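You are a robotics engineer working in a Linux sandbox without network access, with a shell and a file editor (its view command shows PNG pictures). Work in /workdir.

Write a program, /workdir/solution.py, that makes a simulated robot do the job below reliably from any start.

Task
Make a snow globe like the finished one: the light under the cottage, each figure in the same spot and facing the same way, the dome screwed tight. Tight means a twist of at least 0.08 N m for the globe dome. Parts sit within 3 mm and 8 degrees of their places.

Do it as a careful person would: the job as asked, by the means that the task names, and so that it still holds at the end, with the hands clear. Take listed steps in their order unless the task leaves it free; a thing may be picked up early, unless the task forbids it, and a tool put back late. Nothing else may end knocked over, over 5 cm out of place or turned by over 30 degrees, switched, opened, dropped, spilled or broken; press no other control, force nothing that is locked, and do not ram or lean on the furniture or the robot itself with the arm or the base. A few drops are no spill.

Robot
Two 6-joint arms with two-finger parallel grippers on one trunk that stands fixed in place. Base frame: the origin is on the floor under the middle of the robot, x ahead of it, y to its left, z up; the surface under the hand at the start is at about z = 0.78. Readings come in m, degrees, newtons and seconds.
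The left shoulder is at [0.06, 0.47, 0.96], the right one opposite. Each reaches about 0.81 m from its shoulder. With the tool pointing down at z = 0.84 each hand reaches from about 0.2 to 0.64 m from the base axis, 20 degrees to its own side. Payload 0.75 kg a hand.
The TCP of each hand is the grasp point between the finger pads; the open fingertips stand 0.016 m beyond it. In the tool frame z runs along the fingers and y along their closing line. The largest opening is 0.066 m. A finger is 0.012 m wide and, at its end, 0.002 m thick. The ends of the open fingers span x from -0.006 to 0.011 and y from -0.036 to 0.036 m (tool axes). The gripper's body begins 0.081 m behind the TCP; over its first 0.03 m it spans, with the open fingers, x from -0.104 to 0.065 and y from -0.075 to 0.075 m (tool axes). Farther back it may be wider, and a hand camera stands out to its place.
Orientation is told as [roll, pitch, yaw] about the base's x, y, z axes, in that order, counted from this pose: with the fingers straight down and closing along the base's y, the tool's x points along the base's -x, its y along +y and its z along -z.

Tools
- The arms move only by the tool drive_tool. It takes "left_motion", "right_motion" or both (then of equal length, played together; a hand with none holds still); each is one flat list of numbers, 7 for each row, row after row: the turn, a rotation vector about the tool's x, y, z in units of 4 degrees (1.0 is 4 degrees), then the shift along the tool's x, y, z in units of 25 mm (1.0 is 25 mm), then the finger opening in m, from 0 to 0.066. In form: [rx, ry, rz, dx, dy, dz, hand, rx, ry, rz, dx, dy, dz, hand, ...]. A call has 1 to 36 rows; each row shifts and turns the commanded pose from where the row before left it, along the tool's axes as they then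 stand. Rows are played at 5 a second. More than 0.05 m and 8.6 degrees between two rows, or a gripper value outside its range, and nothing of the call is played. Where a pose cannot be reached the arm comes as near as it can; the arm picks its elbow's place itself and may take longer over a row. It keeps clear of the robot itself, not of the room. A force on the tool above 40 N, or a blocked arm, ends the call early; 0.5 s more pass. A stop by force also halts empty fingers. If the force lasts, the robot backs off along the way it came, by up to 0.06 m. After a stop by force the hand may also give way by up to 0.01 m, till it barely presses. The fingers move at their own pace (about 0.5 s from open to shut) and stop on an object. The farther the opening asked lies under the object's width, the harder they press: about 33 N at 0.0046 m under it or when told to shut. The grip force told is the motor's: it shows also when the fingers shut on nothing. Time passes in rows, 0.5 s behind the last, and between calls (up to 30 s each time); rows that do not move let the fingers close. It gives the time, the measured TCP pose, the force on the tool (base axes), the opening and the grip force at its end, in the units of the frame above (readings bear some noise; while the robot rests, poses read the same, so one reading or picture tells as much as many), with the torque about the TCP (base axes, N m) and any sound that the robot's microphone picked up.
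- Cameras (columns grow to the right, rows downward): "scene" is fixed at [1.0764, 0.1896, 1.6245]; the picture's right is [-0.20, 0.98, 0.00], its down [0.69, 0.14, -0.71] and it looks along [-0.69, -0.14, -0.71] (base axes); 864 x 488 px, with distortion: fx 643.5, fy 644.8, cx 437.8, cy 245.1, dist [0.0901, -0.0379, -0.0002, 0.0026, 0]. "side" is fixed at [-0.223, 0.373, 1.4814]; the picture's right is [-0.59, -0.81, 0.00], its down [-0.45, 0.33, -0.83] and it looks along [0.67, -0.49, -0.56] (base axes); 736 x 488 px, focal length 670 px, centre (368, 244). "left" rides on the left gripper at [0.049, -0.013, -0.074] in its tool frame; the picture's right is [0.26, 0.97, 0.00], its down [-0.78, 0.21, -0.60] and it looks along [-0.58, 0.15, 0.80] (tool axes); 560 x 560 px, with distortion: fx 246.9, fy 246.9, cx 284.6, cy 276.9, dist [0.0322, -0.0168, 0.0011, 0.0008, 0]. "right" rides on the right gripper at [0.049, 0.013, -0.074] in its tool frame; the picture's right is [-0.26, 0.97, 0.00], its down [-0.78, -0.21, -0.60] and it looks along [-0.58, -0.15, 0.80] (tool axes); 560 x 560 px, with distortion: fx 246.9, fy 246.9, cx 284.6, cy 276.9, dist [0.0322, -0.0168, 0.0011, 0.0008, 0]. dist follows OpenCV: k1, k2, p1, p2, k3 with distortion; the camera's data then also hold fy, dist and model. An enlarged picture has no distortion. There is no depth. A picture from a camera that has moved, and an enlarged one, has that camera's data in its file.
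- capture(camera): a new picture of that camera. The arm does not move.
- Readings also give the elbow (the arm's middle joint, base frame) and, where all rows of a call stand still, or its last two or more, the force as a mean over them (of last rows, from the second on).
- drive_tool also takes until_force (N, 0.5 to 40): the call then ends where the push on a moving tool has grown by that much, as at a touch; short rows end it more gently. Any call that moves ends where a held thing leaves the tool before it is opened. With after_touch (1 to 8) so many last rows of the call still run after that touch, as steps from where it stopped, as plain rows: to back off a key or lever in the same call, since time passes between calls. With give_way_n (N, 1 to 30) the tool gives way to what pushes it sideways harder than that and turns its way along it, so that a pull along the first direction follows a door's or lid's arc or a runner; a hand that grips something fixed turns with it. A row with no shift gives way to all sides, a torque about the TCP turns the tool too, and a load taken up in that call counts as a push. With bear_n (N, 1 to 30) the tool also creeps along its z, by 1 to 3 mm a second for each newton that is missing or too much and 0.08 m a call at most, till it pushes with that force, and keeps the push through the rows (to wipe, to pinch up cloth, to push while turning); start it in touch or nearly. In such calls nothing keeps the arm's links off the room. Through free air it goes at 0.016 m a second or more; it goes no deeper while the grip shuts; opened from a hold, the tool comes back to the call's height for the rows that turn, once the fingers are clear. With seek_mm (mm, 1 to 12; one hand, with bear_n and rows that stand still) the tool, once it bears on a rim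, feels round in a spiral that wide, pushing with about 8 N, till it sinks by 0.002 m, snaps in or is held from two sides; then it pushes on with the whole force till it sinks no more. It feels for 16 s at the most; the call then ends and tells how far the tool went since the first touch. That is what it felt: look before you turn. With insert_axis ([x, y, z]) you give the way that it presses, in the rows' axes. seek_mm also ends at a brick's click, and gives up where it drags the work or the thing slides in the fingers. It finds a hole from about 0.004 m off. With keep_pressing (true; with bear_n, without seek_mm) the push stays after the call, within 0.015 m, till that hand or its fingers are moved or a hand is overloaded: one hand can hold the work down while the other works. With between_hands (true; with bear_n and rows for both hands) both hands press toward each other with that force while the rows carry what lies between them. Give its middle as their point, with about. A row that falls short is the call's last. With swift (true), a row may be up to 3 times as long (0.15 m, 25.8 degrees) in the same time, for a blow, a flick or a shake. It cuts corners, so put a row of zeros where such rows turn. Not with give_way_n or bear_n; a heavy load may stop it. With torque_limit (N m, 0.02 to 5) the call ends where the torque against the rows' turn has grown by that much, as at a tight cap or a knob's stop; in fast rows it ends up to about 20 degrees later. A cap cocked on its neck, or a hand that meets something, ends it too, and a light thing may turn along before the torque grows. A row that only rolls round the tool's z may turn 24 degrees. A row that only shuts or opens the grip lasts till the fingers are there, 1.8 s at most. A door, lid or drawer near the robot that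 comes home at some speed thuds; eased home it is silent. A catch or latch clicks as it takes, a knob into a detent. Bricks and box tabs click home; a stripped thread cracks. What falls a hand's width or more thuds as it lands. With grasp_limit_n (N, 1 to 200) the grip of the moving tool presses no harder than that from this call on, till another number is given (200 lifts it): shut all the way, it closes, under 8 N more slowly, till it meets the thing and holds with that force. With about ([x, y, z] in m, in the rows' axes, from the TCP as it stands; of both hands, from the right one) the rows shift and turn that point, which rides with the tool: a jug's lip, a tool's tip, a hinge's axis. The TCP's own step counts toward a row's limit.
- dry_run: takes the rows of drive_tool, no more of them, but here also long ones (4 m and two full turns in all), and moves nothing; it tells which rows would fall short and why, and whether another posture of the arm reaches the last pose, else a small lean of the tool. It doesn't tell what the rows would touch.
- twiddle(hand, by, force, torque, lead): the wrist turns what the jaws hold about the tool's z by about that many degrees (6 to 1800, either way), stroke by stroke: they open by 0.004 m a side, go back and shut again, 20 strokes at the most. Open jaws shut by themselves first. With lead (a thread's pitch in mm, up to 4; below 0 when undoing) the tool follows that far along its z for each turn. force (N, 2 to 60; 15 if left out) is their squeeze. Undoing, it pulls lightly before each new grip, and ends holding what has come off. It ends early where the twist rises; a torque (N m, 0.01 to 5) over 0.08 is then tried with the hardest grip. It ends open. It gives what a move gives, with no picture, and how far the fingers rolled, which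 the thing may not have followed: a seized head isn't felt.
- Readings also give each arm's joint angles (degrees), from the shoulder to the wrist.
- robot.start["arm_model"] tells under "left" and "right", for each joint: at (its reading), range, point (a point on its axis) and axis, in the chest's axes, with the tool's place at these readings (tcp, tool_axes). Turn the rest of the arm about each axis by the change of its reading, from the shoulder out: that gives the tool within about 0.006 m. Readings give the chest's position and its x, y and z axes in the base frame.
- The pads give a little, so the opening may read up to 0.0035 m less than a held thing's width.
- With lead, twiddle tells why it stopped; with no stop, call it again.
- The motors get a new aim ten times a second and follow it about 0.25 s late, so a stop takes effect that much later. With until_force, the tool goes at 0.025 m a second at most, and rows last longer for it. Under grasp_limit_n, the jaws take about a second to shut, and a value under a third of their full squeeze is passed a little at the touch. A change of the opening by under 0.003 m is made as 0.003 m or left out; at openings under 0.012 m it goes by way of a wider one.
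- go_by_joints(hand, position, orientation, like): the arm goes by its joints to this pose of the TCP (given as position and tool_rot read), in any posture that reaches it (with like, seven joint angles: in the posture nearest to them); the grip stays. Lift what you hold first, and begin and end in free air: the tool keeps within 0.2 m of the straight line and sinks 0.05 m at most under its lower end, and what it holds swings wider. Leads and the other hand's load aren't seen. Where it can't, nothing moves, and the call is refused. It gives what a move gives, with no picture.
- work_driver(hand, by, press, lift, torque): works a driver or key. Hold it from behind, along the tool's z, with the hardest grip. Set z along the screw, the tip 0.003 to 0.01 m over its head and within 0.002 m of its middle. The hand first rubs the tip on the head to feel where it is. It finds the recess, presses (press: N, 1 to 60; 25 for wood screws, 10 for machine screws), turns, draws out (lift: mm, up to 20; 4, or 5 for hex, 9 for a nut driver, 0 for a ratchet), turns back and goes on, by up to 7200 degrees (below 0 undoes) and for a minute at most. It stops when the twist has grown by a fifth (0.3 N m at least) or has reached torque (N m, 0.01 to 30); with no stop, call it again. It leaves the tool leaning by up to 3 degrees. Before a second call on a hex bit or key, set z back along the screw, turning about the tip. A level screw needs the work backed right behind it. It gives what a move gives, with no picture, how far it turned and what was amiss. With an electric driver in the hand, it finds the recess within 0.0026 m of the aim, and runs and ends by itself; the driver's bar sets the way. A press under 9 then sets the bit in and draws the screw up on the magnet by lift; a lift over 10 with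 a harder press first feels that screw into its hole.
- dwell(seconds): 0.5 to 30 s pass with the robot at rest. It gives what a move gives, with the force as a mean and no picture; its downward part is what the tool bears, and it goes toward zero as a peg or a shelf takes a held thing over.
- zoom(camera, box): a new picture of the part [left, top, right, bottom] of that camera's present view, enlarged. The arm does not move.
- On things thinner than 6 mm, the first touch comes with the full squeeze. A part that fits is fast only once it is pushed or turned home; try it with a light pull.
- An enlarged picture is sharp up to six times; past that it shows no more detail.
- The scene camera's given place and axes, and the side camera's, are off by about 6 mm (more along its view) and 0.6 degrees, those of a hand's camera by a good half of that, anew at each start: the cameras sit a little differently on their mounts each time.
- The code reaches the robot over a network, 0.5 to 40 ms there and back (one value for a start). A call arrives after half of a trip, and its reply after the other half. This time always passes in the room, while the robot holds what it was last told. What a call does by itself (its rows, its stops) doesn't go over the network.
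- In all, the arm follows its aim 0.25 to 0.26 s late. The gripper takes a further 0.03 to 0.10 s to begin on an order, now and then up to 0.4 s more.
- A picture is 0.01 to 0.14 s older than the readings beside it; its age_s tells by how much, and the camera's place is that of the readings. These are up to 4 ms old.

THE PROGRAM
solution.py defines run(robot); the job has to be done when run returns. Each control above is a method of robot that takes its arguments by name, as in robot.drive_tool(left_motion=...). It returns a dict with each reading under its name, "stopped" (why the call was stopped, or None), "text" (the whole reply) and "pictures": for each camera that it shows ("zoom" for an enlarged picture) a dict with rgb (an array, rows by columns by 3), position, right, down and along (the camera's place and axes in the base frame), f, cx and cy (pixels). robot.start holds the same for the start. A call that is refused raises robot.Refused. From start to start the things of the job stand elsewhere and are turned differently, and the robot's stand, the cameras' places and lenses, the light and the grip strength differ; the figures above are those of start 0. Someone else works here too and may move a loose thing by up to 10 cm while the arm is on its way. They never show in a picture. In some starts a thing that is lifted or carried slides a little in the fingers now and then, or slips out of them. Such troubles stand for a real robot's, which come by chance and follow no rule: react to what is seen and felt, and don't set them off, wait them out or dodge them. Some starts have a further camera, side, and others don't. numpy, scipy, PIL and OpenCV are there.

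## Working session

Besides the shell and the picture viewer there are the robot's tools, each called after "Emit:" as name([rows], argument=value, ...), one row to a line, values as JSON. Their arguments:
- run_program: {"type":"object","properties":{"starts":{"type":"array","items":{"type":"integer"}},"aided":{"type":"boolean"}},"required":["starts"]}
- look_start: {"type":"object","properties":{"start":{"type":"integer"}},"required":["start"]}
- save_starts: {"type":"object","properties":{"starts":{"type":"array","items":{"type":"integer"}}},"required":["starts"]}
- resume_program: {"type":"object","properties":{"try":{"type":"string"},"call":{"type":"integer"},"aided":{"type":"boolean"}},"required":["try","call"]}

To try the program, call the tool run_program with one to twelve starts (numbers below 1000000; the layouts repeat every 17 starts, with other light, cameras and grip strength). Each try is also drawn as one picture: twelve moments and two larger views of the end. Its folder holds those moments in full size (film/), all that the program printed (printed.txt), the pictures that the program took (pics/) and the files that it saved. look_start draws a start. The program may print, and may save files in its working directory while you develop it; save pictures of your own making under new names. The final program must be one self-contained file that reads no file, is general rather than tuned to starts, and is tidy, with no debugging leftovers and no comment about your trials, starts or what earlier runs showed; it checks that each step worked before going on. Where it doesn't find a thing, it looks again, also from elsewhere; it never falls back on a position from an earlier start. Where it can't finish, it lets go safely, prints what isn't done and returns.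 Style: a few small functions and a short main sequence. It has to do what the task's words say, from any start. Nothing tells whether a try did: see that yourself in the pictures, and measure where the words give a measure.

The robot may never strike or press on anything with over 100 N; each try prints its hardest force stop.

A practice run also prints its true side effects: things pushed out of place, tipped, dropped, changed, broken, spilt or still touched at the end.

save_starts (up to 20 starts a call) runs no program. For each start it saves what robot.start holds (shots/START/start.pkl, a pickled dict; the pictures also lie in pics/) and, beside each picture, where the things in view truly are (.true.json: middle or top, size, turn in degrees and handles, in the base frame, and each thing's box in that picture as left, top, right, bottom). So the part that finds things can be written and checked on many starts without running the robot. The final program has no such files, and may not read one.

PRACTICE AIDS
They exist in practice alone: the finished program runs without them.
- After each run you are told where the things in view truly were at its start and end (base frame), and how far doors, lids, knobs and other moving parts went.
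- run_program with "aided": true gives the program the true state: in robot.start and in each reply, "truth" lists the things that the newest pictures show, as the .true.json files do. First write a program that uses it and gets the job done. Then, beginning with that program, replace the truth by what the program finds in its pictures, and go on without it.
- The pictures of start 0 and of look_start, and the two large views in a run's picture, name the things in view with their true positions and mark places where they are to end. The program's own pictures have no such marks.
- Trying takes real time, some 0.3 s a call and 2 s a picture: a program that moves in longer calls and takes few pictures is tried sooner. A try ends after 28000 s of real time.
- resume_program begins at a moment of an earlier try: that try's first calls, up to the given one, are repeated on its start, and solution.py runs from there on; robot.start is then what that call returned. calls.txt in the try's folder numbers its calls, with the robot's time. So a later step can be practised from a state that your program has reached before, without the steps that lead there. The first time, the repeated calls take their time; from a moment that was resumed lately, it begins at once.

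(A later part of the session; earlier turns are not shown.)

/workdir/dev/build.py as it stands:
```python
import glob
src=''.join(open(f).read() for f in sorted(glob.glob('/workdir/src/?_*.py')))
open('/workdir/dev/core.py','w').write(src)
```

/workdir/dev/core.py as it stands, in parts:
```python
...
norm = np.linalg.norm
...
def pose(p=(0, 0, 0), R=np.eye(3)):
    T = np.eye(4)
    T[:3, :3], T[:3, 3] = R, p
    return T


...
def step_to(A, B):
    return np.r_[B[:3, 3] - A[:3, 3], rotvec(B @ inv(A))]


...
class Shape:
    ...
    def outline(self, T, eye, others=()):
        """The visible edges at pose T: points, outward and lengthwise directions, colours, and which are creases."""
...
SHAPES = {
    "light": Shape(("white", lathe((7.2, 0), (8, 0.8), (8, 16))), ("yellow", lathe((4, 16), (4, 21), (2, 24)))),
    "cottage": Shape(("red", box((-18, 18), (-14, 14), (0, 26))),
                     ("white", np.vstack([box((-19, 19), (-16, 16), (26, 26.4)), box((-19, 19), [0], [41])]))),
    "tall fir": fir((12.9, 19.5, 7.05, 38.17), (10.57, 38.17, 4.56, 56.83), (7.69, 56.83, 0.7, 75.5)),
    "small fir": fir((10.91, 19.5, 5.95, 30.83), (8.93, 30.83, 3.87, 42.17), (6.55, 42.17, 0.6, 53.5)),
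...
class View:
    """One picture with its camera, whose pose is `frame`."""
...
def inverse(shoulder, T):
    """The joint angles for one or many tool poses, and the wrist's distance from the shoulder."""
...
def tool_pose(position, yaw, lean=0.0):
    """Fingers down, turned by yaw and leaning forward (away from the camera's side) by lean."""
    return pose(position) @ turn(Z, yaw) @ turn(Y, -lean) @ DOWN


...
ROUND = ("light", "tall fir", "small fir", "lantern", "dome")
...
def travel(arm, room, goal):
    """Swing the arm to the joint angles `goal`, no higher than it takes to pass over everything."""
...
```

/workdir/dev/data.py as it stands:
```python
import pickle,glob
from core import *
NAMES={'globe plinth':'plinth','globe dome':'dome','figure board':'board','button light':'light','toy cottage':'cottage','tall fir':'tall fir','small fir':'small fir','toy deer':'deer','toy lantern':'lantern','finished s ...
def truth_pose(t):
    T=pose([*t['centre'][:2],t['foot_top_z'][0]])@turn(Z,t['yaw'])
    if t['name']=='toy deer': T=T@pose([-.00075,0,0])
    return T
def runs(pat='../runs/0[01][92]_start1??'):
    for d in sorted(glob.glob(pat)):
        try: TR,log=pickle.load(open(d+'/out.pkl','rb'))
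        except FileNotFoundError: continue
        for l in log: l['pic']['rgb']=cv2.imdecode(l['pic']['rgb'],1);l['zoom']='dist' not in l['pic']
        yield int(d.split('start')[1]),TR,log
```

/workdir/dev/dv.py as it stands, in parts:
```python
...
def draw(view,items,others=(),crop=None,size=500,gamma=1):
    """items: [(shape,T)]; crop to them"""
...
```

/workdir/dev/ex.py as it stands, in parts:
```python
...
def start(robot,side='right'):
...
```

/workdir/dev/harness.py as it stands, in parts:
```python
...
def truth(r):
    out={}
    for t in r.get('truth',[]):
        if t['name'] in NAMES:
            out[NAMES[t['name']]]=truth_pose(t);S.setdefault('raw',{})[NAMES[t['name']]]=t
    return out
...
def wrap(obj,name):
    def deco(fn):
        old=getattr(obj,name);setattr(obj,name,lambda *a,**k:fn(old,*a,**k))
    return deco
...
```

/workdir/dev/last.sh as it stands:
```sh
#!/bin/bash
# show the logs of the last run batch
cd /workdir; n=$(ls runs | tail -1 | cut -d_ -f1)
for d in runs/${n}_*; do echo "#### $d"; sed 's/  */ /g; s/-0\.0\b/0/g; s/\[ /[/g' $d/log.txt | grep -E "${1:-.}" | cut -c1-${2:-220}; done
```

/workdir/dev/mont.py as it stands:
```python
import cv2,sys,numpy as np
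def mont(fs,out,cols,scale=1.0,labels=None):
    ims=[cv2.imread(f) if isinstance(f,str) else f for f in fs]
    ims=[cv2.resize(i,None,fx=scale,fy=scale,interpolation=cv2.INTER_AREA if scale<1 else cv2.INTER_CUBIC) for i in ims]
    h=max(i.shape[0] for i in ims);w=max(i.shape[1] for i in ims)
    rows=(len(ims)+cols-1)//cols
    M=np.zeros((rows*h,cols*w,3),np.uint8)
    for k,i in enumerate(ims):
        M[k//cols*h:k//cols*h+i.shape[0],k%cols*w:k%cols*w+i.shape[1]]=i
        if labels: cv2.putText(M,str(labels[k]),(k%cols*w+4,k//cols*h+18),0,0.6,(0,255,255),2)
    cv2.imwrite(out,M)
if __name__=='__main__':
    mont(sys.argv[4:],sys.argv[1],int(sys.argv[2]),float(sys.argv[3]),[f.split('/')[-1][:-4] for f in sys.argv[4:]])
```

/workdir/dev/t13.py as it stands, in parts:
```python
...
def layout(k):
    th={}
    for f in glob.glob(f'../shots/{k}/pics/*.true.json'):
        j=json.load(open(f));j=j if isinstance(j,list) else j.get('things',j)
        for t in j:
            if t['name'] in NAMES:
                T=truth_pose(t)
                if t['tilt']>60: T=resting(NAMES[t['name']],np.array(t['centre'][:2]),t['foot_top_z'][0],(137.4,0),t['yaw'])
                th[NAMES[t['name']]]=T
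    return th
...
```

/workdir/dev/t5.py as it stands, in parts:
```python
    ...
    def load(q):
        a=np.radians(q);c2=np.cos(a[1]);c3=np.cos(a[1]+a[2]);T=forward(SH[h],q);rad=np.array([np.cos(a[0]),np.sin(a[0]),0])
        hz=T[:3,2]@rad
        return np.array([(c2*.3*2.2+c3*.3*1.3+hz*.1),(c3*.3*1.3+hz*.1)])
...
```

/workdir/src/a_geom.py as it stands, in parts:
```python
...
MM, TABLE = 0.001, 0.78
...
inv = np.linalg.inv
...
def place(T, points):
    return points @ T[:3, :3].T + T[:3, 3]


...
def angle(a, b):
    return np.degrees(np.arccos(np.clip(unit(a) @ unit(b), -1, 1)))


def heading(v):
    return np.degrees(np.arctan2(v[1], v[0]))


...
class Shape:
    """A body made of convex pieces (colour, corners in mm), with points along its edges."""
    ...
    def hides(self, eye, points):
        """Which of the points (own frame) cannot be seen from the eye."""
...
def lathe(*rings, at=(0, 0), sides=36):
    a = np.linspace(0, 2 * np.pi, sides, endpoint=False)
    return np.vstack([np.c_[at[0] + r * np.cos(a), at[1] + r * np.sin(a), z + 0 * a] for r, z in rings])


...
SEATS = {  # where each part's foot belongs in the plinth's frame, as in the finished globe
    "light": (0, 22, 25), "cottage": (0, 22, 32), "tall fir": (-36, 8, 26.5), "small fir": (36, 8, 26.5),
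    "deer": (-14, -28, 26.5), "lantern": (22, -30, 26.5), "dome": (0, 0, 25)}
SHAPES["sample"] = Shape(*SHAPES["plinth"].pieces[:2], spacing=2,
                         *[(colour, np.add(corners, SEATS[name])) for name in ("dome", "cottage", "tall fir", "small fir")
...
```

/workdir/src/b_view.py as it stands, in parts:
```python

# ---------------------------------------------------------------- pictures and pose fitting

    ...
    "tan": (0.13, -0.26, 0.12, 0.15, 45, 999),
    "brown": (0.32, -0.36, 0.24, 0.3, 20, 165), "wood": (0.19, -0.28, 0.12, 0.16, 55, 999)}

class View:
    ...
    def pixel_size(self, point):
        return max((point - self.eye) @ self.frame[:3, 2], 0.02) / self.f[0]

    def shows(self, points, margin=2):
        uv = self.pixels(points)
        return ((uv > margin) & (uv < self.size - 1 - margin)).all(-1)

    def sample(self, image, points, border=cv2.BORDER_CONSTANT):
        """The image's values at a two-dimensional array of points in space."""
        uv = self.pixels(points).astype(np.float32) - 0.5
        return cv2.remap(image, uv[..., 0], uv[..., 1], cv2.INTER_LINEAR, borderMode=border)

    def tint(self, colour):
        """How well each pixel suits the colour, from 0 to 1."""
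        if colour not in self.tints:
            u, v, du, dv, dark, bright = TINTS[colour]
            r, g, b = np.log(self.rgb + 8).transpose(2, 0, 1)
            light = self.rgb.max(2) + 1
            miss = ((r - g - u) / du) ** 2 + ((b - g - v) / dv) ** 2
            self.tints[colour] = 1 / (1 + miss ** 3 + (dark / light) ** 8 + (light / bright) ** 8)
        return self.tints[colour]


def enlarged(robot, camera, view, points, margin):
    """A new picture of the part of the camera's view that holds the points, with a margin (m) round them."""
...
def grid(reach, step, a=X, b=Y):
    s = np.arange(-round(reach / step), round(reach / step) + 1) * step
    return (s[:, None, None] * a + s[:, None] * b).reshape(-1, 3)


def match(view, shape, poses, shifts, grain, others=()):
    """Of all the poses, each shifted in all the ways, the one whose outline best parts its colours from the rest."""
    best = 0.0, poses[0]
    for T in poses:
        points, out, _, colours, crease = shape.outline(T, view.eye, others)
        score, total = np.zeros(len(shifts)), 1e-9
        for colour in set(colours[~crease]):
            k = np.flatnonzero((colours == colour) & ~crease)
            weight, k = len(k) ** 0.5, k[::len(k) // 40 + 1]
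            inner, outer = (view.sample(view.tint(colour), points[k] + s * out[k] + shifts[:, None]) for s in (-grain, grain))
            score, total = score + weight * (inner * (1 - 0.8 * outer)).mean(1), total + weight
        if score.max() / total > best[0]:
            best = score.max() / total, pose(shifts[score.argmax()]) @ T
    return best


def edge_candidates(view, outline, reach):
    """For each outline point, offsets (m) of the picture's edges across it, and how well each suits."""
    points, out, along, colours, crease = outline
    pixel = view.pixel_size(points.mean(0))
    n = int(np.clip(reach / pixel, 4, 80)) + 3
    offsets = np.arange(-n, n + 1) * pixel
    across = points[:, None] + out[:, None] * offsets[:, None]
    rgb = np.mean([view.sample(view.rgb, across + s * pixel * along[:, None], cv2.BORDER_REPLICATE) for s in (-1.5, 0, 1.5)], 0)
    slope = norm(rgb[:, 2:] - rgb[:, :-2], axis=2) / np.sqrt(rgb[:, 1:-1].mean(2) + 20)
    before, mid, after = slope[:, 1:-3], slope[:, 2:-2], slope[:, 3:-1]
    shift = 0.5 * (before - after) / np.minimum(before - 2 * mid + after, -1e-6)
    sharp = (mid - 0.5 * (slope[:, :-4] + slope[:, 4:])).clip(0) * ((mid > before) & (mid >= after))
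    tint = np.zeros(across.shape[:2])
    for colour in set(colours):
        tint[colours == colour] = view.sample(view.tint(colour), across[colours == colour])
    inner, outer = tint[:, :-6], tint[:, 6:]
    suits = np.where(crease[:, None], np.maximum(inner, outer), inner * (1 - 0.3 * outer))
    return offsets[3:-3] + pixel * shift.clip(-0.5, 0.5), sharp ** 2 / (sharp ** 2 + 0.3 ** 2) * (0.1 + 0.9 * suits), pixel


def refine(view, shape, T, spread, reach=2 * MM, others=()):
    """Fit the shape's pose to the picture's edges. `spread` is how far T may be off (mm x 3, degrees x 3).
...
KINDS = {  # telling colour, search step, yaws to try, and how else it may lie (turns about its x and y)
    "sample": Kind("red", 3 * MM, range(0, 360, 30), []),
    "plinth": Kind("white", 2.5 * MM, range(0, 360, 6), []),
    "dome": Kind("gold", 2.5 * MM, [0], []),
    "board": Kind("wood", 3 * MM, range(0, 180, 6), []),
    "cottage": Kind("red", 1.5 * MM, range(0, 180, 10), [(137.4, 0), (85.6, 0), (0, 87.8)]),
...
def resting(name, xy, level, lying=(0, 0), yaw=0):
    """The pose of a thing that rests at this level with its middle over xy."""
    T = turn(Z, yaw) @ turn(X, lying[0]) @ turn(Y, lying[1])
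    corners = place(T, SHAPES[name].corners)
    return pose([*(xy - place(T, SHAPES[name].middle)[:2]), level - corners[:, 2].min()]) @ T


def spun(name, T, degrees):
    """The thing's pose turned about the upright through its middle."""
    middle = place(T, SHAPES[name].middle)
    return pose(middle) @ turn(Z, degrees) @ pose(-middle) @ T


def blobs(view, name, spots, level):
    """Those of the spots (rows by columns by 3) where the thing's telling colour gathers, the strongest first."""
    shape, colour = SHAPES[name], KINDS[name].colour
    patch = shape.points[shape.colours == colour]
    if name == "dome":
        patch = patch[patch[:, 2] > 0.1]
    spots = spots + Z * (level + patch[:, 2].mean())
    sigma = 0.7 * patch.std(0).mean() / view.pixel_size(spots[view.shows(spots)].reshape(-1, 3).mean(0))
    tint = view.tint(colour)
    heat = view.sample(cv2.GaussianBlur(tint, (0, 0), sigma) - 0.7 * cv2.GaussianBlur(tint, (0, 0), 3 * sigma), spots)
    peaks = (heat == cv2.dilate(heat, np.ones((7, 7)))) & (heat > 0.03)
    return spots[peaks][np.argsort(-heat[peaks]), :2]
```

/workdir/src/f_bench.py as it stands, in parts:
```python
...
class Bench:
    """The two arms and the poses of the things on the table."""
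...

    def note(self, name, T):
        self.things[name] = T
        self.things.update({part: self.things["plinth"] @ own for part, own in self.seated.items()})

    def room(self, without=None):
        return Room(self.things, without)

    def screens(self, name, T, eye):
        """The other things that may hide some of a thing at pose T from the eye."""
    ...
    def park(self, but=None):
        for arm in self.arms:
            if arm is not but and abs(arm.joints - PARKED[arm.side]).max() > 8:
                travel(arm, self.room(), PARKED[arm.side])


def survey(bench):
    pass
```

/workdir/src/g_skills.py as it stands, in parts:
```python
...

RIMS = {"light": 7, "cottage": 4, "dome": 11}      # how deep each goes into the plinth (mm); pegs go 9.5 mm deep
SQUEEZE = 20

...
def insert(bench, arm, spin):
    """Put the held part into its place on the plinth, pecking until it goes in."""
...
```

```bash
cd /workdir/dev && cat > t15.py <<'E'
from dv import *
from data import *
ims=[]
for s,TR,log in runs():
    for l in log:
        if l['tag']=='toy deer' and l['zoom'] and l['cam']!='scene':
            v=View(l['pic']);T=truth_pose(TR['toy deer'])
            ims.append(cv2.resize(l['pic']['rgb'][100:460,100:460,::-1],(250,250)))
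for n in ('086','092','097','108','112','116'):
    ims.append(cv2.resize(cv2.imread(f'../runs/022_start103/pics/{n}_zoom.png'),(250,250)))
mont(ims,'m1.png',6)
E
python3 t15.py
```

```text
(no output)
```

View /workdir/dev/m1.png

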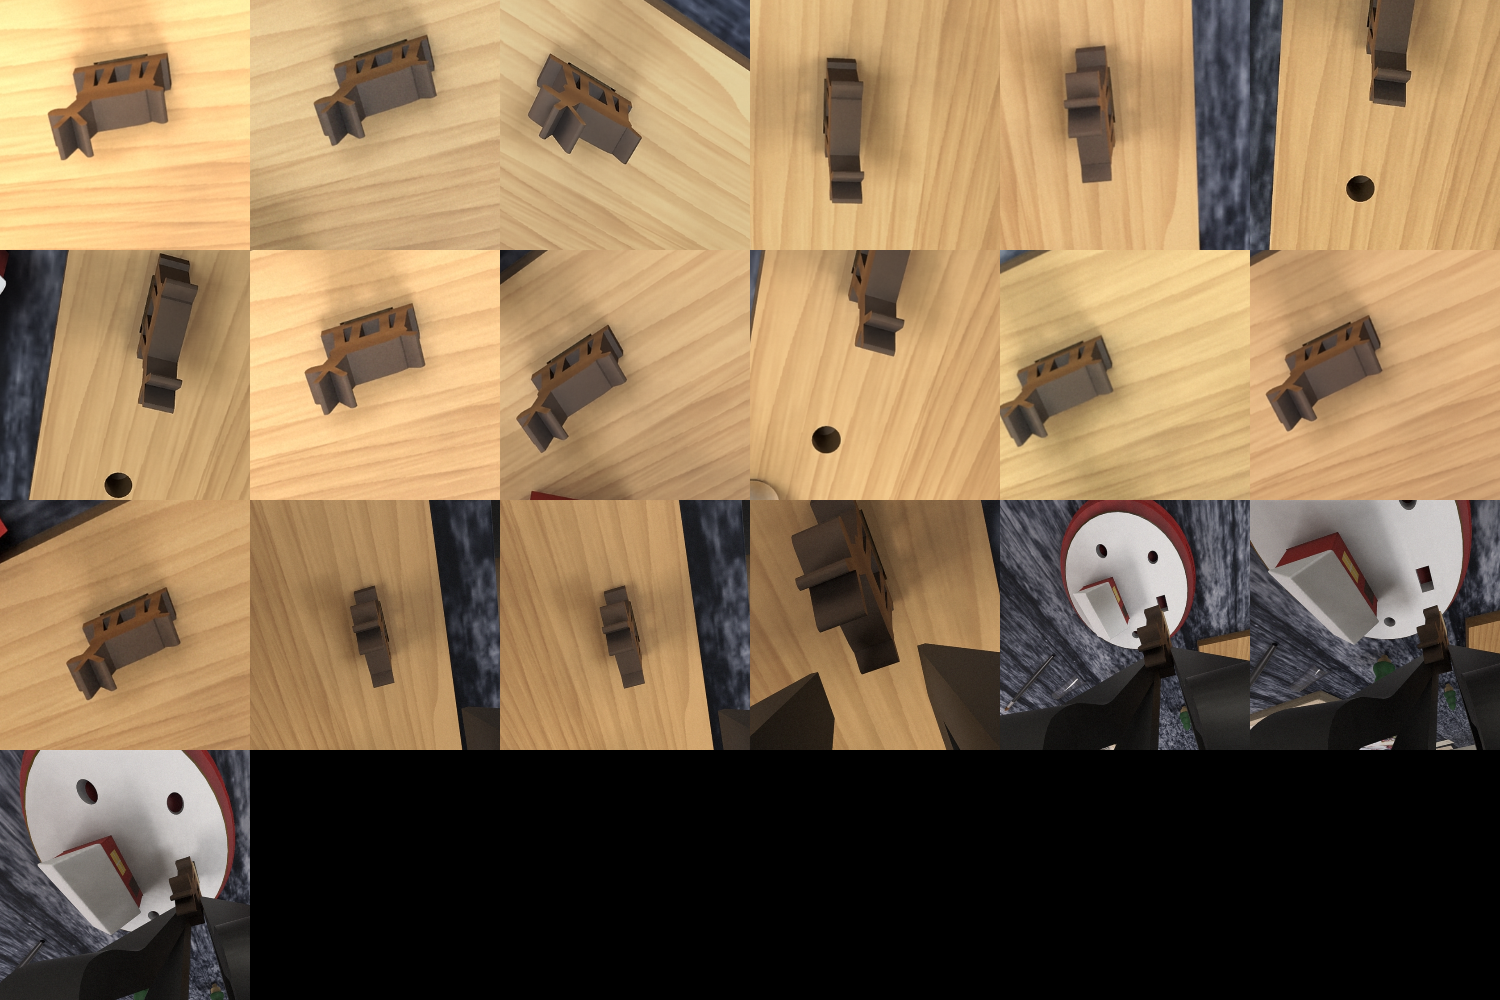

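```bash
cd /workdir && python3 - <<'E'
import re
p='src/b_view.py';s=open(p).read()
old=s[s.index('def match('):s.index('def edge_candidates')]
new='''def match(view, shape, poses, shifts, grain, others=()):
    """Of all the poses, each shifted in all the ways, the one whose outline best parts its colours from the rest."""
    best = 0.0, poses[0]
    looks = {colour: np.dstack([view.tint(colour), np.sqrt(view.rgb) / 3]) for colour in set(shape.colours)}
    for T in poses:
        points, out, _, colours, crease = shape.outline(T, view.eye, others)
        score, total = np.zeros(len(shifts)), 1e-9
        for colour in set(colours[~crease]):
            k = np.flatnonzero((colours == colour) & ~crease)
            weight, k = len(k) ** 0.5, k[::len(k) // 40 + 1]
            inner, outer = (view.sample(looks[colour], points[k] + s * out[k] + shifts[:, None]) for s in (-grain, grain))
            contrast = norm(inner - outer, axis=2).clip(max=1)
            score, total = score + weight * (inner[..., 0] * (0.2 + 0.8 * contrast)).mean(1), total + weight
        if score.max() / total > best[0]:
            best = score.max() / total, pose(shifts[score.argmax()]) @ T
    return best


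'''
s=s.replace(old,new)
s=s.replace('"brown": (0.32, -0.36, 0.24, 0.3, 20, 165)','"brown": (0.3, -0.32, 0.26, 0.33, 12, 175)')
open(p,'w').write(s)
E
python3 dev/build.py; cd dev; cat > t15.py <<'E'
from dv import *
from data import *
ims=[];sh=SHAPES['deer']
for s,TR,log in runs():
    for l in log:
        if l['tag']=='toy deer' and l['zoom'] and l['cam']!='scene':
            v=View(l['pic']);T=truth_pose(TR['toy deer']);B=[(SHAPES['board'],truth_pose(TR['figure board']))]
            sc,U=match(v,sh,[spun('deer',T,a) for a in (0,-4,4,-8,8)],grid(.03,.0012),.0012,B)
            U,q=refine(v,sh,U,(5,5,2,.8,.8,4),.0017,B);U2,q2=refine(v,sh,U,(9,9,9,4,4,4),.0017,B)
            print(s,round(sc,2),round(q,2),round(q2,2),(step_to(U,U2)*[1e3,1e3,1e3,57,57,57]).round(1))
            ims.append(draw(v,[(sh,U2)],B,size=300))
mont(ims,'m1.png',5)
E
python3 t15.py
```

```text
102 0.76 0.71 0.72 [-0.2  0.   0.2 -0.1  0.2 -0.2]
103 0.72 0.69 0.68 [-0.3  0.1  0.8 -0.1  0.2 -0.1]
104 0.67 0.7 0.71 [-0.2 -0.2  0.6 -0.2  0.  -0.1]
105 0.84 0.55 0.7 [-0.9 -2.  -2.6 -1.4  2.5 -2.5]
106 0.82 0.73 0.73 [-0.1 -0.4  1.3 -0.  -0.1 -0.1]
107 0.86 0.59 0.73 [-0.1  0.6 -1.2  2.9  0.7  0.3]
108 0.81 0.73 0.73 [ 0.   0.1 -0.1  0.4 -0.   0.1]
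110 0.78 0.74 0.74 [-0.3  0.   1.  -0.3  0.1 -0.2]
113 0.84 0.71 0.73 [-0.3  0.2  1.3 -0.5 -0.1 -0.1]
114 0.82 0.65 0.75 [-1.   1.  -1.1  1.9  2.  -0.6]
116 0.76 0.66 0.69 [-0.2  0.1  1.5 -0.9 -0.1 -0.1]
117 0.83 0.7 0.72 [-0.2  0.1  1.2 -0.7 -0.2 -0.1]
118 0.84 0.73 0.73 [-0.1  0.1  0.8 -0.2 -0.2  0.1]
```

View /workdir/dev/m1.png

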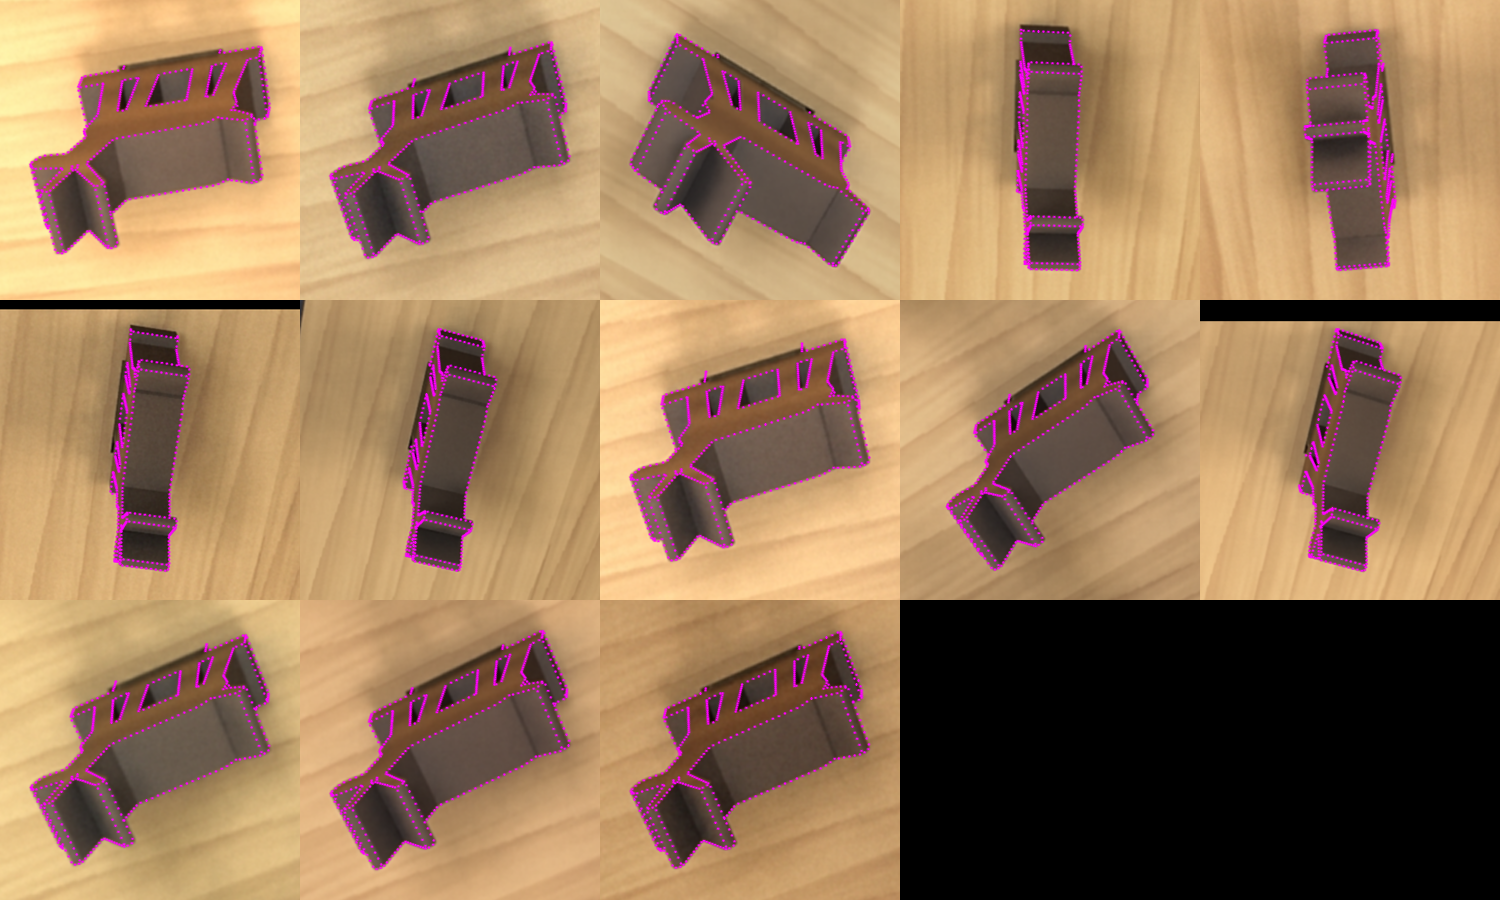

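```bash
cd /workdir && python3 - <<'E'
p='src/a_geom.py';s=open(p).read()
old=s[s.index('SHAPES["sample"] = Shape('):]
new='''

def globe(*parts):
    """The plinth with these parts in their places."""
    return Shape(*SHAPES["plinth"].pieces, spacing=2,
                 *[(colour, np.add(corners, SEATS[name])) for name in parts for colour, corners in SHAPES[name].pieces])


SHAPES["sample"] = globe("dome", "cottage", "tall fir", "small fir")
'''
s=s.replace(old,new);open(p,'w').write(s)

p='src/b_view.py';s=open(p).read()
s=s.replace('''    def tint(self, colour):
        """How well each pixel suits the colour, from 0 to 1."""
''','''    def tint(self, colour):
        """For each pixel: how well it suits the colour (0 to 1), and its own colour on a scale where 1 is a clear step."""
''').replace('''            self.tints[colour] = 1 / (1 + miss ** 3 + (dark / light) ** 8 + (light / bright) ** 8)
''','''            suits = 1 / (1 + miss ** 3 + (dark / light) ** 8 + (light / bright) ** 8)
            self.tints[colour] = np.dstack([suits, np.sqrt(self.rgb) / 3])
''').replace('''    looks = {colour: np.dstack([view.tint(colour), np.sqrt(view.rgb) / 3]) for colour in set(shape.colours)}
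''','').replace('view.sample(looks[colour],','view.sample(view.tint(colour),').replace('across[colours == colour])\n','across[colours == colour])[..., 0]\n')
s=s[:s.index('def blobs(')].rstrip()+'\n'
open(p,'w').write(s)

p='src/f_bench.py';s=open(p).read()
s=s[:s.index('def survey(')]
s+='''# ---------------------------------------------------------------- searching the table

AREA = np.dstack(np.broadcast_arrays(*np.ogrid[0.15:0.69:0.003, -0.72:0.42:0.003], TABLE))
BOARD_HOLES = np.array([(0, 35), (0, -35), (55, -35), (-55, 35)]) * MM
UNDER_GLASS = Shape(("glass", lathe((62, 0), (62, 125), (20, 168), sides=12)), spacing=50)


def patch(name):
    """The points of a thing that bear its telling colour."""
    shape = SHAPES[name]
    return shape.points[(shape.colours == KINDS[name].colour) & (shape.points[:, 2] > 0.1 * (name == "dome"))]


def blobs(view, name):
    """The points at which the thing's telling colour stands out, the strongest first."""
    spots, tint = AREA + Z * patch(name)[:, 2].mean(), view.tint(KINDS[name].colour)
    sigma = 0.7 * patch(name).std(0).mean() / view.pixel_size(spots[view.shows(spots)].mean(0))
    near, wide = (view.sample(cv2.GaussianBlur(tint, (0, 0), s), spots) for s in (sigma, 3 * sigma))
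    heat = near[..., 0] * norm(near - wide, axis=2).clip(max=1)
    peaks = (heat == cv2.dilate(heat, np.ones((7, 7)))) & (heat > 0.02)
    return spots[peaks][np.argsort(-heat[peaks])]


def ray_at(eye, point, z):
    return eye + (point - eye) * (z - eye[2]) / (point[2] - eye[2])


def guesses(name, eye, spot, level):
    """The ways in which a thing could rest at this level, with its telling colour in line with the spot."""
    ways = [((0, 0), yaw) for yaw in KINDS[name].yaws] + list(itertools.product(KINDS[name].lying, range(0, 360, 12)))
    poses = [resting(name, np.zeros(2), level, *way) for way in ways]
    marks = [place(T, patch(name).mean(0)) for T in poses]
    return [pose(ray_at(eye, spot, mark[2]) - mark) @ T for T, mark in zip(poses, marks)]


def settle(bench, name, T, eye):
    """Slide a thing along the line of sight onto what bears it; gives its pose and that level."""
    corners = place(T, SHAPES[name].corners)
    foot = corners[corners[:, 2] < corners[:, 2].min() + 2 * MM].mean(0) * [1, 1, 0] + Z * corners[:, 2].min()
    pegged = name not in RIMS and T[2, 2] > 0.9
    for base, rise, bears in (("plinth", 36, lambda p: norm(p) < 48 * MM),
                              ("board", 6, lambda p: pegged and norm(BOARD_HOLES - p, axis=1).min() < 4.5 * MM),
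                              ("board", 16, lambda p: (abs(p) < [0.083, 0.061]).all()),
                              (None, 0, None)):
        there = ray_at(eye, foot, TABLE + rise * MM)
        if not base or KINDS[name].lying and base in bench.things and bears(place(inv(bench.things[base]), there)[:2]):
            return pose(there - foot) @ T, there[2]


def find(bench, name, view, look):
    """Search a wide view for a thing, and make sure of it in enlarged pictures."""
    shape, grain, eye = bench.shape(name), KINDS[name].grain, view.eye
    spots = blobs(view, name)
    for other, U in bench.things.items():
        if other not in ("board", "plinth"):
            beyond = place(inv(U), eye + 1.2 * (spots - eye))
            spots = spots[~(UNDER_GLASS if other == "sample" else SHAPES[other]).hides(place(inv(U), eye), beyond)]
    rough = [match(view, shape, guesses(name, eye, spot, TABLE)[::2], grid(7 * grain, 1.4 * grain), 1.4 * grain)
             for spot in spots[:8]]
    best = None, 0.3
    for _, T in sorted(rough, key=lambda guess: -guess[0])[:3]:
        T, level = settle(bench, name, T, eye)
        close, others = look(place(T, shape.corners), 20 * MM), bench.screens(name, T, eye)
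        poses = guesses(name, eye, place(T, patch(name).mean(0)), level)
        T = match(close, shape, poses, grid(5 * grain, 0.7 * grain), grain, others)[1]
        T, share = refine(close, shape, T, (5, 5, 0.1, 0.3, 0.3, 6), 1.4 * grain, others)
        if share > best[1]:
            best = settle(bench, name, T, eye)[0], share
        if share > 0.55:
            break
    return best[0]


def viewpoints(bench):
    """Ways to look at the table: the scene camera, then the hands' cameras from several places."""
    scene = View(bench.robot.start["pictures"]["scene"])
    yield lambda points, margin: View(enlarged(bench.robot, "scene", scene, points, margin))
    for arm, ys in zip(bench.arms, [(0.2, 0.05), (-0.15, -0.35)]):
        for y in ys if not arm.load else ():
            spot = np.array([0.36, y, 1.03])
            travel(arm, bench.room(), inverse(arm.shoulder, tool_pose(spot, heading(spot - arm.shoulder), 30))[0])
            yield arm.look
        bench.park()


def survey(bench):
    """Bring the places of all things up to date."""
    bench.park()
    wanted = None
    for look in viewpoints(bench):
        view = look(AREA[::10, ::10].reshape(-1, 3), 0)
        if wanted is None:
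            wanted = [name for name in KINDS if name not in [*bench.seated, *(arm.load for arm in bench.arms)]
                      and not still_there(bench, name, view)]
            bench.things = {name: T for name, T in bench.things.items() if name not in wanted}
        for name in wanted:
            T = None if name in bench.things else find(bench, name, view, look)
            if T is not None:
                bench.note(name, T)
        if all(name in bench.things for name in wanted):
            return


def still_there(bench, name, view):
    if name not in bench.things:
        return False
    T, grain = bench.things[name], 1.4 * KINDS[name].grain
    return match(view, bench.shape(name), [T], grid(4 * MM, MM), grain, bench.screens(name, T, view.eye))[0] > 0.5
'''
s=s.replace('''    def note(self, name, T):''','''    def shape(self, name):
        return globe(*self.seated) if name == "plinth" else SHAPES[name]

    def note(self, name, T):''')
open(p,'w').write(s)
p='src/g_skills.py';s=open(p).read()
line='RIMS = {"light": 7, "cottage": 4, "dome": 11}      # how deep each goes into the plinth (mm); pegs go 9.5 mm deep\n'
s=s.replace(line,'');open(p,'w').write(s)
p='src/a_geom.py';s=open(p).read()
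s=s.replace('"dome": (0, 0, 25)}\n','"dome": (0, 0, 25)}\n'+line);open(p,'w').write(s)
E
python3 dev/build.py
cat > dev/sv.py <<'E'
import harness
from harness import *
def report(b,th):
    out=[];ref=None
    for n in KINDS:
        if n not in b.things: out.append(f'{n}:MISSING');continue
        if n not in th: out.append(f'{n}:notruth');continue
        t=S['raw'][n];T=b.things[n];c=place(T,SHAPES[n].corners);c=(c.min(0)+c.max(0))/2 if t['tilt']>10 else place(T,SHAPES[n].middle)
        d=(c-t['centre'])/MM;dz=(place(T,SHAPES[n].corners)[:,2].min()-t['foot_top_z'][0])/MM
        if ref is None: ref=d.copy()
        y=(heading(T[:,0])-t['yaw']+180)%360-180
        if n in('board',): y=(y+90)%180-90
        out.append(f"{n[:3]} {d[0]:.0f},{d[1]:.0f}"+(f' dz{dz:.0f}' if abs(dz)>1.5 else '')+(f' y{y:.0f}' if n not in ROUND else '')+(f" tilt{angle(T[:3,2],Z):.0f}/{t['tilt']}" if t['tilt']>5 or T[2,2]<.99 else '')+' '+S['q'].get(n,''))
    log(' | '.join(out))
S['q']={}
@wrap(core,'find')
def _(old,bench,name,view,look):
    S['fits']=[];t=time.time();T=old(bench,name,view,look)
    S['q'][name]=S['q'].get(name,'')+'('+'/'.join(f'{q*100:.0f}' for _,_,_,q in S['fits'])+')'
    for v,sh,U,q in S['fits']: N[0]+=1;cv2.imwrite(f'v{N[0]:03d}_{name.replace(" ","")}.jpg',draw(v,[(sh,U)],size=300))
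    return T
def run(robot):
    b=Bench(robot);t=time.process_time()
    try: survey(b)
    except Exception: log(traceback.format_exc());raise
    t=time.process_time()-t
    r=robot.capture(camera='scene');report(b,truth(r));v=View(r['pictures']['scene'])
    log(f'cpu {t:.0f} still',*[f"{match(v,b.shape(n),[T],grid(4*MM,MM),1.4*KINDS[n].grain,b.screens(n,T,v.eye))[0]*100:.0f}" for n,T in b.things.items()])
E
cat solution.py; cp solution.py dev/sol_aided.py
cat > solution.py <<'E'
import sys
sys.path.insert(0,'/workdir/dev')
import sv
run=sv.run
E
```

```text
import sys
sys.path.insert(0,'/workdir/dev')
import harness
harness.cheat()
run=harness.run
```

Emit:
run_program(starts=[102,103,117], aided=true)

```text
start 102: the program ran to its end; ended at 57 s after 49 calls; force stops 0; side effects: none; picture: runs/023_start102/film.png
truly, at the start (base frame, m): globe plinth middle [0.499, -0.135, 0.798], turned -16.0 degrees; button light middle [0.373, -0.119, 0.792], turned -84.0 degrees; toy cottage middle [0.357, -0.195, 0.8], turned 93.0 degrees; tall fir middle [0.558, 0.003, 0.818], turned -49.0 degrees; small fir middle [0.426, 0.194, 0.807], turned 72.0 degrees; toy deer middle [0.362, 0.058, 0.81], turned -93.0 degrees; toy lantern middle [0.434, 0.11, 0.819], turned -93.0 degrees; globe dome middle [0.391, -0.323, 0.85], turned 7.0 degrees; figure board middle [0.397, 0.056, 0.788], turned -93.0 degrees; clear wrapper middle [0.637, -0.028, 0.785], its own corners [[0.603, -0.024, 0.78], [0.611, -0.049, 0.78], [0.67, -0.025, 0.78], [0.665, -0.011, 0.781]], 72% lying open; fox card middle [0.629, 0.277, 0.781], turned -48.0 degrees; frosted paper sprig middle [0.654, 0.301, 0.78], turned 45.0 degrees; fine paintbrush middle [0.7,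 -0.05, 0.783], turned 23.0 degrees; paper deer cutout middle [0.677, 0.282, 0.781], turned 23.0 degrees; finished snow globe middle [0.399, -0.497, 0.863], turned -85.0 degrees
truly, at the end (base frame, m): globe plinth middle [0.499, -0.135, 0.798], turned -16.0 degrees; button light middle [0.373, -0.119, 0.792], turned -84.0 degrees; toy cottage middle [0.357, -0.195, 0.8], turned 93.0 degrees; tall fir middle [0.558, 0.003, 0.818], turned -49.0 degrees; small fir middle [0.426, 0.194, 0.807], turned 72.0 degrees; toy deer middle [0.362, 0.058, 0.81], turned -93.0 degrees; toy lantern middle [0.434, 0.11, 0.819], turned -93.0 degrees; globe dome middle [0.391, -0.323, 0.85], turned 7.0 degrees; finished snow globe middle [0.399, -0.497, 0.863], turned -85.0 degrees; soft dusting brush middle [0.574, -0.41, 0.785], turned -87.0 degrees; flat paintbrush middle [0.609, -0.4, 0.785], turned -82.0 degrees; greeting card middle [0.63, 0.63, 0.78], turned -84.0 degrees; foam tape roll middle [0.649, 0.459, 0.785], turned -90.0 degrees; paper hat cutout middle [0.626, 0.378, 0.781], turned 101.0 degrees

start 103: the program ran to its end; ended at 80 s after 55 calls; force stops 0; side effects: none; picture: runs/023_start103/film.png
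truly, at the start (base frame, m): globe plinth middle [0.428, -0.128, 0.798], turned -92.0 degrees; button light middle [0.292, -0.185, 0.792], turned 123.0 degrees; toy cottage middle [0.356, -0.009, 0.816], turned 164.0 degrees; tall fir middle [0.482, -0.025, 0.818], turned -92.0 degrees; small fir middle [0.419, 0.087, 0.807], turned -104.0 degrees; toy deer middle [0.282, 0.046, 0.81], turned -91.0 degrees; toy lantern middle [0.353, 0.1, 0.819], turned -91.0 degrees; globe dome middle [0.396, -0.314, 0.85], turned -113.0 degrees; figure board middle [0.317, 0.045, 0.788], turned -91.0 degrees; clear wrapper middle [0.587, -0.028, 0.785], its own corners [[0.553, -0.024, 0.78], [0.561, -0.049, 0.78], [0.62, -0.025, 0.78], [0.615, -0.011, 0.781]], 72% lying open; paste spatula middle [0.676, -0.106, 0.787], turned -147.0 degrees; fine paintbrush middle [0.65, -0.05, 0.783], turned 23.0 degrees; small sorting dish middle [0.625, -0.29, 0.793], turned -90.0 degrees; soft dusting brush middle [0.524, -0.41, 0.785], turned -87.0 degrees; finished snow globe middle [0.367, -0.495, 0.863], turned -106.0 degrees; flat paintbrush middle [0.559, -0.4, 0.785], turned -82.0 degrees
truly, at the end (base frame, m): globe plinth middle [0.428, -0.128, 0.798], turned -92.0 degrees; button light middle [0.292, -0.185, 0.792], turned 123.0 degrees; toy cottage middle [0.356, -0.009, 0.816], turned 164.0 degrees; tall fir middle [0.482, -0.025, 0.818], turned -92.0 degrees; small fir middle [0.419, 0.087, 0.807], turned -104.0 degrees; toy deer middle [0.282, 0.046, 0.81], turned -91.0 degrees; toy lantern middle [0.353, 0.1, 0.819], turned -91.0 degrees; globe dome middle [0.396, -0.314, 0.85], turned -113.0 degrees; finished snow globe middle [0.367, -0.495, 0.863], turned -106.0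 degrees; soft dusting brush middle [0.524, -0.41, 0.785], turned -87.0 degrees; foam tape roll middle [0.599, 0.459, 0.785], turned -90.0 degrees; flat paintbrush middle [0.559, -0.4, 0.785], turned -82.0 degrees; greeting card middle [0.58, 0.63, 0.78], turned -84.0 degrees; paper hat cutout middle [0.576, 0.378, 0.781], turned 101.0 degrees; plywood sledge shape middle [0.611, 0.392, 0.783], turned 70.0 degrees; paper poinsettia middle [0.614, 0.395, 0.78], turned 63.0 degrees

start 117: the program ran to its end; ended at 80 s after 68 calls; force stops 0; side effects: none; picture: runs/023_start117/film.png
truly, at the start (base frame, m): globe plinth middle [0.383, -0.142, 0.798], turned -91.0 degrees; button light middle [0.261, 0.12, 0.792], turned 39.0 degrees; toy cottage middle [0.313, 0.229, 0.795], turned 1.0 degrees; tall fir middle [0.463, 0.027, 0.818], turned -100.0 degrees; small fir middle [0.27, -0.05, 0.807], turned 103.0 degrees; toy deer middle [0.319, 0.07, 0.81], turned -92.0 degrees; toy lantern middle [0.391, 0.123, 0.819], turned -92.0 degrees; globe dome middle [0.368, -0.324, 0.85], turned 132.0 degrees; figure board middle [0.354, 0.069, 0.788], turned -92.0 degrees; fox card middle [0.579, 0.277, 0.781], turned -48.0 degrees; finished snow globe middle [0.38, -0.497, 0.863], turned -87.0 degrees; clear wrapper middle [0.587, -0.028, 0.785], its own corners [[0.553, -0.024, 0.78], [0.561, -0.049, 0.78], [0.62, -0.025, 0.78], [0.615, -0.011, 0.781]], 72% lying open; frosted paper sprig middle [0.604, 0.301, 0.78], turned 45.0 degrees; paste spatula middle [0.676, -0.106, 0.787], turned -147.0 degrees; paper deer cutout middle [0.627, 0.282, 0.781], turned 23.0 degrees; soft dusting brush middle [0.524, -0.41, 0.785], turned -87.0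 degrees
truly, at the end (base frame, m): globe plinth middle [0.383, -0.142, 0.798], turned -91.0 degrees; button light middle [0.261, 0.12, 0.792], turned 39.0 degrees; toy cottage middle [0.313, 0.229, 0.795], turned 1.0 degrees; tall fir middle [0.463, 0.027, 0.818], turned -100.0 degrees; small fir middle [0.27, -0.05, 0.807], turned 103.0 degrees; toy deer middle [0.319, 0.07, 0.81], turned -92.0 degrees; toy lantern middle [0.391, 0.123, 0.819], turned -92.0 degrees; globe dome middle [0.368, -0.324, 0.85], turned 132.0 degrees; finished snow globe middle [0.38, -0.497, 0.863], turned -87.0 degrees; soft dusting brush middle [0.524, -0.41, 0.785], turned -87.0 degrees; foam tape roll middle [0.599, 0.459, 0.785], turned -90.0 degrees; greeting card middle [0.58, 0.63, 0.78], turned -84.0 degrees; flat paintbrush middle [0.559, -0.4, 0.785], turned -82.0 degrees; paper hat cutout middle [0.576, 0.378, 0.781], turned 101.0 degrees; plywood sledge shape middle [0.611, 0.392, 0.783], turned 70.0 degrees; paper poinsettia middle [0.614, 0.395, 0.78], turned 63.0 degrees
```

```bash
cd /workdir && dev/last.sh . 600
```

```text
#### runs/023_start102
 57 sam -4,-16 y0 (34/17/11) | pli -4,-11 y1 (43/18/18) | dom -4,-13 (42/13/10) | board:notruth | cot -8,-13 y0 (97) | tal -5,-9 (74) | sma -9,-8 (83) | lantern:MISSING | dee -5,-12 y4 (0/29/29)(36/42/0) | lig -8,-12 (66)
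 57 cpu 28 still 58 81 63 83 89 62 73 57 65
#### runs/023_start103
 80 sample:MISSING | pli -10,2 y0 (26/18/16)(33/17/16) | dom 30,-14 (31/17/9) | board:notruth | cot -7,-14 dz-16 y1 (17/30/18)(40/16/20) | tal 25,-4 (25/79) | sma 22,-2 (75) | lan 11,2 dz10 (47/19/26) | dee 11,1 dz10 y-0 (77) | lig 23,-9 (67)
 80 cpu 49 still 57 60 67 72 36 83 47 31 6
#### runs/023_start117
 80 sample:MISSING | pli 16,-6 y-0 (65) | dom 14,-4 (54/25/32) | board:notruth | cot 20,-10 dz11 y180 tilt138/137 (91) | tal 17,-6 (69) | sma 18,-5 (77) | lantern:MISSING | dee -5,-5 dz10 y-1 (0/18/14)(58) | lig 4,-32 (23/20/15)(6/7/8)(15/8/16)(38/24/8)
 80 cpu 51 still 69 46 91 56 48 40 10 1
```

```bash
cd /workdir && R=runs/023_start103; ls $R/v* | head -40 | xargs -n1 basename | tr '\n' ' '; python3 dev/mont.py dev/m1.png 5 1 $(ls $R/v* | head -15); ls $R/pics | tr '\n' ' '; cat $R/pics/$(ls $R/pics | grep zoom.json | head -1)
```

```text
v001_sample.jpg v002_sample.jpg v003_sample.jpg v004_plinth.jpg v005_plinth.jpg v006_plinth.jpg v007_dome.jpg v008_dome.jpg v009_dome.jpg v010_board.jpg v011_board.jpg v012_board.jpg v013_cottage.jpg v014_cottage.jpg v015_cottage.jpg v016_tallfir.jpg v017_tallfir.jpg v018_smallfir.jpg v019_lantern.jpg v020_lantern.jpg v021_lantern.jpg v022_deer.jpg v023_light.jpg v024_sample.jpg v025_sample.jpg v026_sample.jpg v027_plinth.jpg v028_plinth.jpg v029_plinth.jpg v030_cottage.jpg v031_cottage.jpg v032_cottage.jpg v033_sample.jpg v034_sample.jpg v035_sample.jpg v036_sample.jpg v037_sample.jpg v038_sample.jpg v039_sample.jpg v040_sample.jpg 000_left.json 000_left.png 000_right.json 000_right.png 000_scene.json 000_scene.png 000_side.json 000_side.png 004_zoom.json 004_zoom.png 005_zoom.json 005_zoom.png 006_zoom.json 006_zoom.png 007_zoom.json 007_zoom.png 008_zoom.json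 008_zoom.png 010_zoom.json 010_zoom.png 011_zoom.json 011_zoom.png 012_zoom.json 012_zoom.png 013_zoom.json 013_zoom.png 014_zoom.json 014_zoom.png 015_zoom.json 015_zoom.png 016_zoom.json 016_zoom.png 017_zoom.json 017_zoom.png 018_zoom.json 018_zoom.png 020_zoom.json 020_zoom.png 021_zoom.json 021_zoom.png 022_zoom.json 022_zoom.png 023_zoom.json 023_zoom.png 024_zoom.json 024_zoom.png 025_zoom.json 025_zoom.png 026_zoom.json 026_zoom.png 027_zoom.json 027_zoom.png 028_zoom.json 028_zoom.png 030_zoom.json 030_zoom.png 032_zoom.json 032_zoom.png 033_zoom.json 033_zoom.png 035_zoom.json 035_zoom.png 036_zoom.json 036_zoom.png 037_zoom.json 037_zoom.png 039_zoom.json 039_zoom.png 040_zoom.json 040_zoom.png 041_zoom.json 041_zoom.png 042_zoom.json 042_zoom.png 043_zoom.json 043_zoom.png 046_zoom.json 046_zoom.png 047_zoom.json 047_zoom.png 048_zoom.json 048_zoom.png 049_zoom.json 049_zoom.png 053_zoom.json 053_zoom.png 054_zoom.json 054_zoom.png 056_zoom.json 056_zoom.png 057_zoom.json 057_zoom.png 060_zoom.json 060_zoom.png 061_zoom.json 061_zoom.png 062_zoom.json 062_zoom.png 063_zoom.json 063_zoom.png 066_scene.json 066_scene.png {"position": [-0.2623, 0.334, 1.4005], "right": [-0.4978, -0.8673, 0.0], "down": [-0.4695, 0.2695, -0.8408], "along": [0.7292, -0.4186, -0.5413], "f": 733.6, "cx": 387.2, "cy": 213.3, "age_s": 0.12}
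```

```bash
cd /workdir && for s in 102 103 117; do cat runs/023_start$s/pics/000_scene.json | cut -c1-330; echo; done; for d in $(ls -d shots/*); do python3 -c "
import json,os;j=json.load(open('$d/pics/000_scene.json'));print('$d'.split('/')[1],[round(x,2) for x in j['position']],round(j['f']),os.path.exists('$d/pics/000_side.json'),end='; ')"; done
```

```text
{"position": [1.0993, 0.1638, 1.6029], "right": [-0.1679, 0.9858, 0.0], "down": [0.6716, 0.1144, -0.732], "along": [-0.7216, -0.1229, -0.6813], "f": 643.5, "cx": 437.8, "cy": 245.1, "fy": 644.8, "dist": [0.0901, -0.0379, -0.0002, 0.0026, 0], "model": "radial", "age_s": 0.017}

{"position": [-0.2623, 0.334, 1.4005], "right": [-0.4978, -0.8673, 0.0], "down": [-0.4695, 0.2695, -0.8408], "along": [0.7292, -0.4186, -0.5413], "f": 643.5, "cx": 437.8, "cy": 245.1, "fy": 644.8, "dist": [0.0901, -0.0379, -0.0002, 0.0026, 0], "model": "radial", "age_s": 0.108}

{"position": [1.043, 0.3392, 1.9606], "right": [-0.4077, 0.9131, 0.0], "down": [0.7264, 0.3243, -0.6059], "along": [-0.5533, -0.247, -0.7956], "f": 643.5, "cx": 437.8, "cy": 245.1, "fy": 644.8, "dist": [0.0901, -0.0379, -0.0002, 0.0026, 0], "model": "radial", "age_s": 0.088}

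0 [1.08, 0.19, 1.62] 644 True; 1 [1.06, 0.27, 1.42] 644 True; 10 [0.99, 0.28, 1.52] 644 True; 1000 [-0.12, 0.23, 1.65] 644 True; 1001 [0.87, 0.44, 1.56] 644 True; 1002 [1.01, 0.36, 1.55] 644 True; 1003 [0.92, 0.23, 1.72] 644 True; 11 [-0.17, 0.32, 1.59] 644 True; 12 [1.07, 0.32, 1.4] 644 True; 13 [0.81, 0.34, 1.68] 644 True; 14 [0.93, 0.39, 1.52] 644 True; 15 [1.02, 0.31, 1.5] 644 True; 16 [-0.25, 0.32, 1.56] 644 True; 17 [1.0, 0.34, 1.63] 644 True; 18 [-0.22, 0.23, 1.53] 644 True; 19 [1.2, -0.02, 1.4] 644 True; 2 [1.0, 0.35, 1.77] 625 True; 20 [0.93, 0.24, 1.62] 644 True; 3 [-0.2, 0.21, 1.6] 644 True; 32 [0.99, 0.05, 1.62] 644 True; 33 [1.07, 0.34, 1.49] 644 True; 4 [0.83, 0.33, 1.68] 644 True; 49 [1.07, 0.32, 1.42] 644 True; 5 [-0.18, -0.1, 1.61] 644 True; 50 [-0.2, 0.35, 1.6] 644 True; 54321 [1.03, 0.4, 1.4] 644 True; 54322 [0.97, 0.5, 1.56] 644 True; 54323 [1.0, 0.39, 1.57] 644 True; 6 [0.76, 0.55, 1.54] 644 True; 7 [1.02, 0.22, 1.65] 644 True; 777777 [1.05, 0.22, 1.49] 644 True; 777778 [0.85, 0.49, 1.56] 644 True; 777779 [0.93, 0.19, 1.62] 644 True; 8 [0.95, 0.58, 1.42] 644 True; 9 [1.09, 0.34, 1.47] 644 True; 900001 [0.96, 0.37, 1.55] 644 True; 900002 [0.97, 0.31, 1.61] 644 True; 
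```

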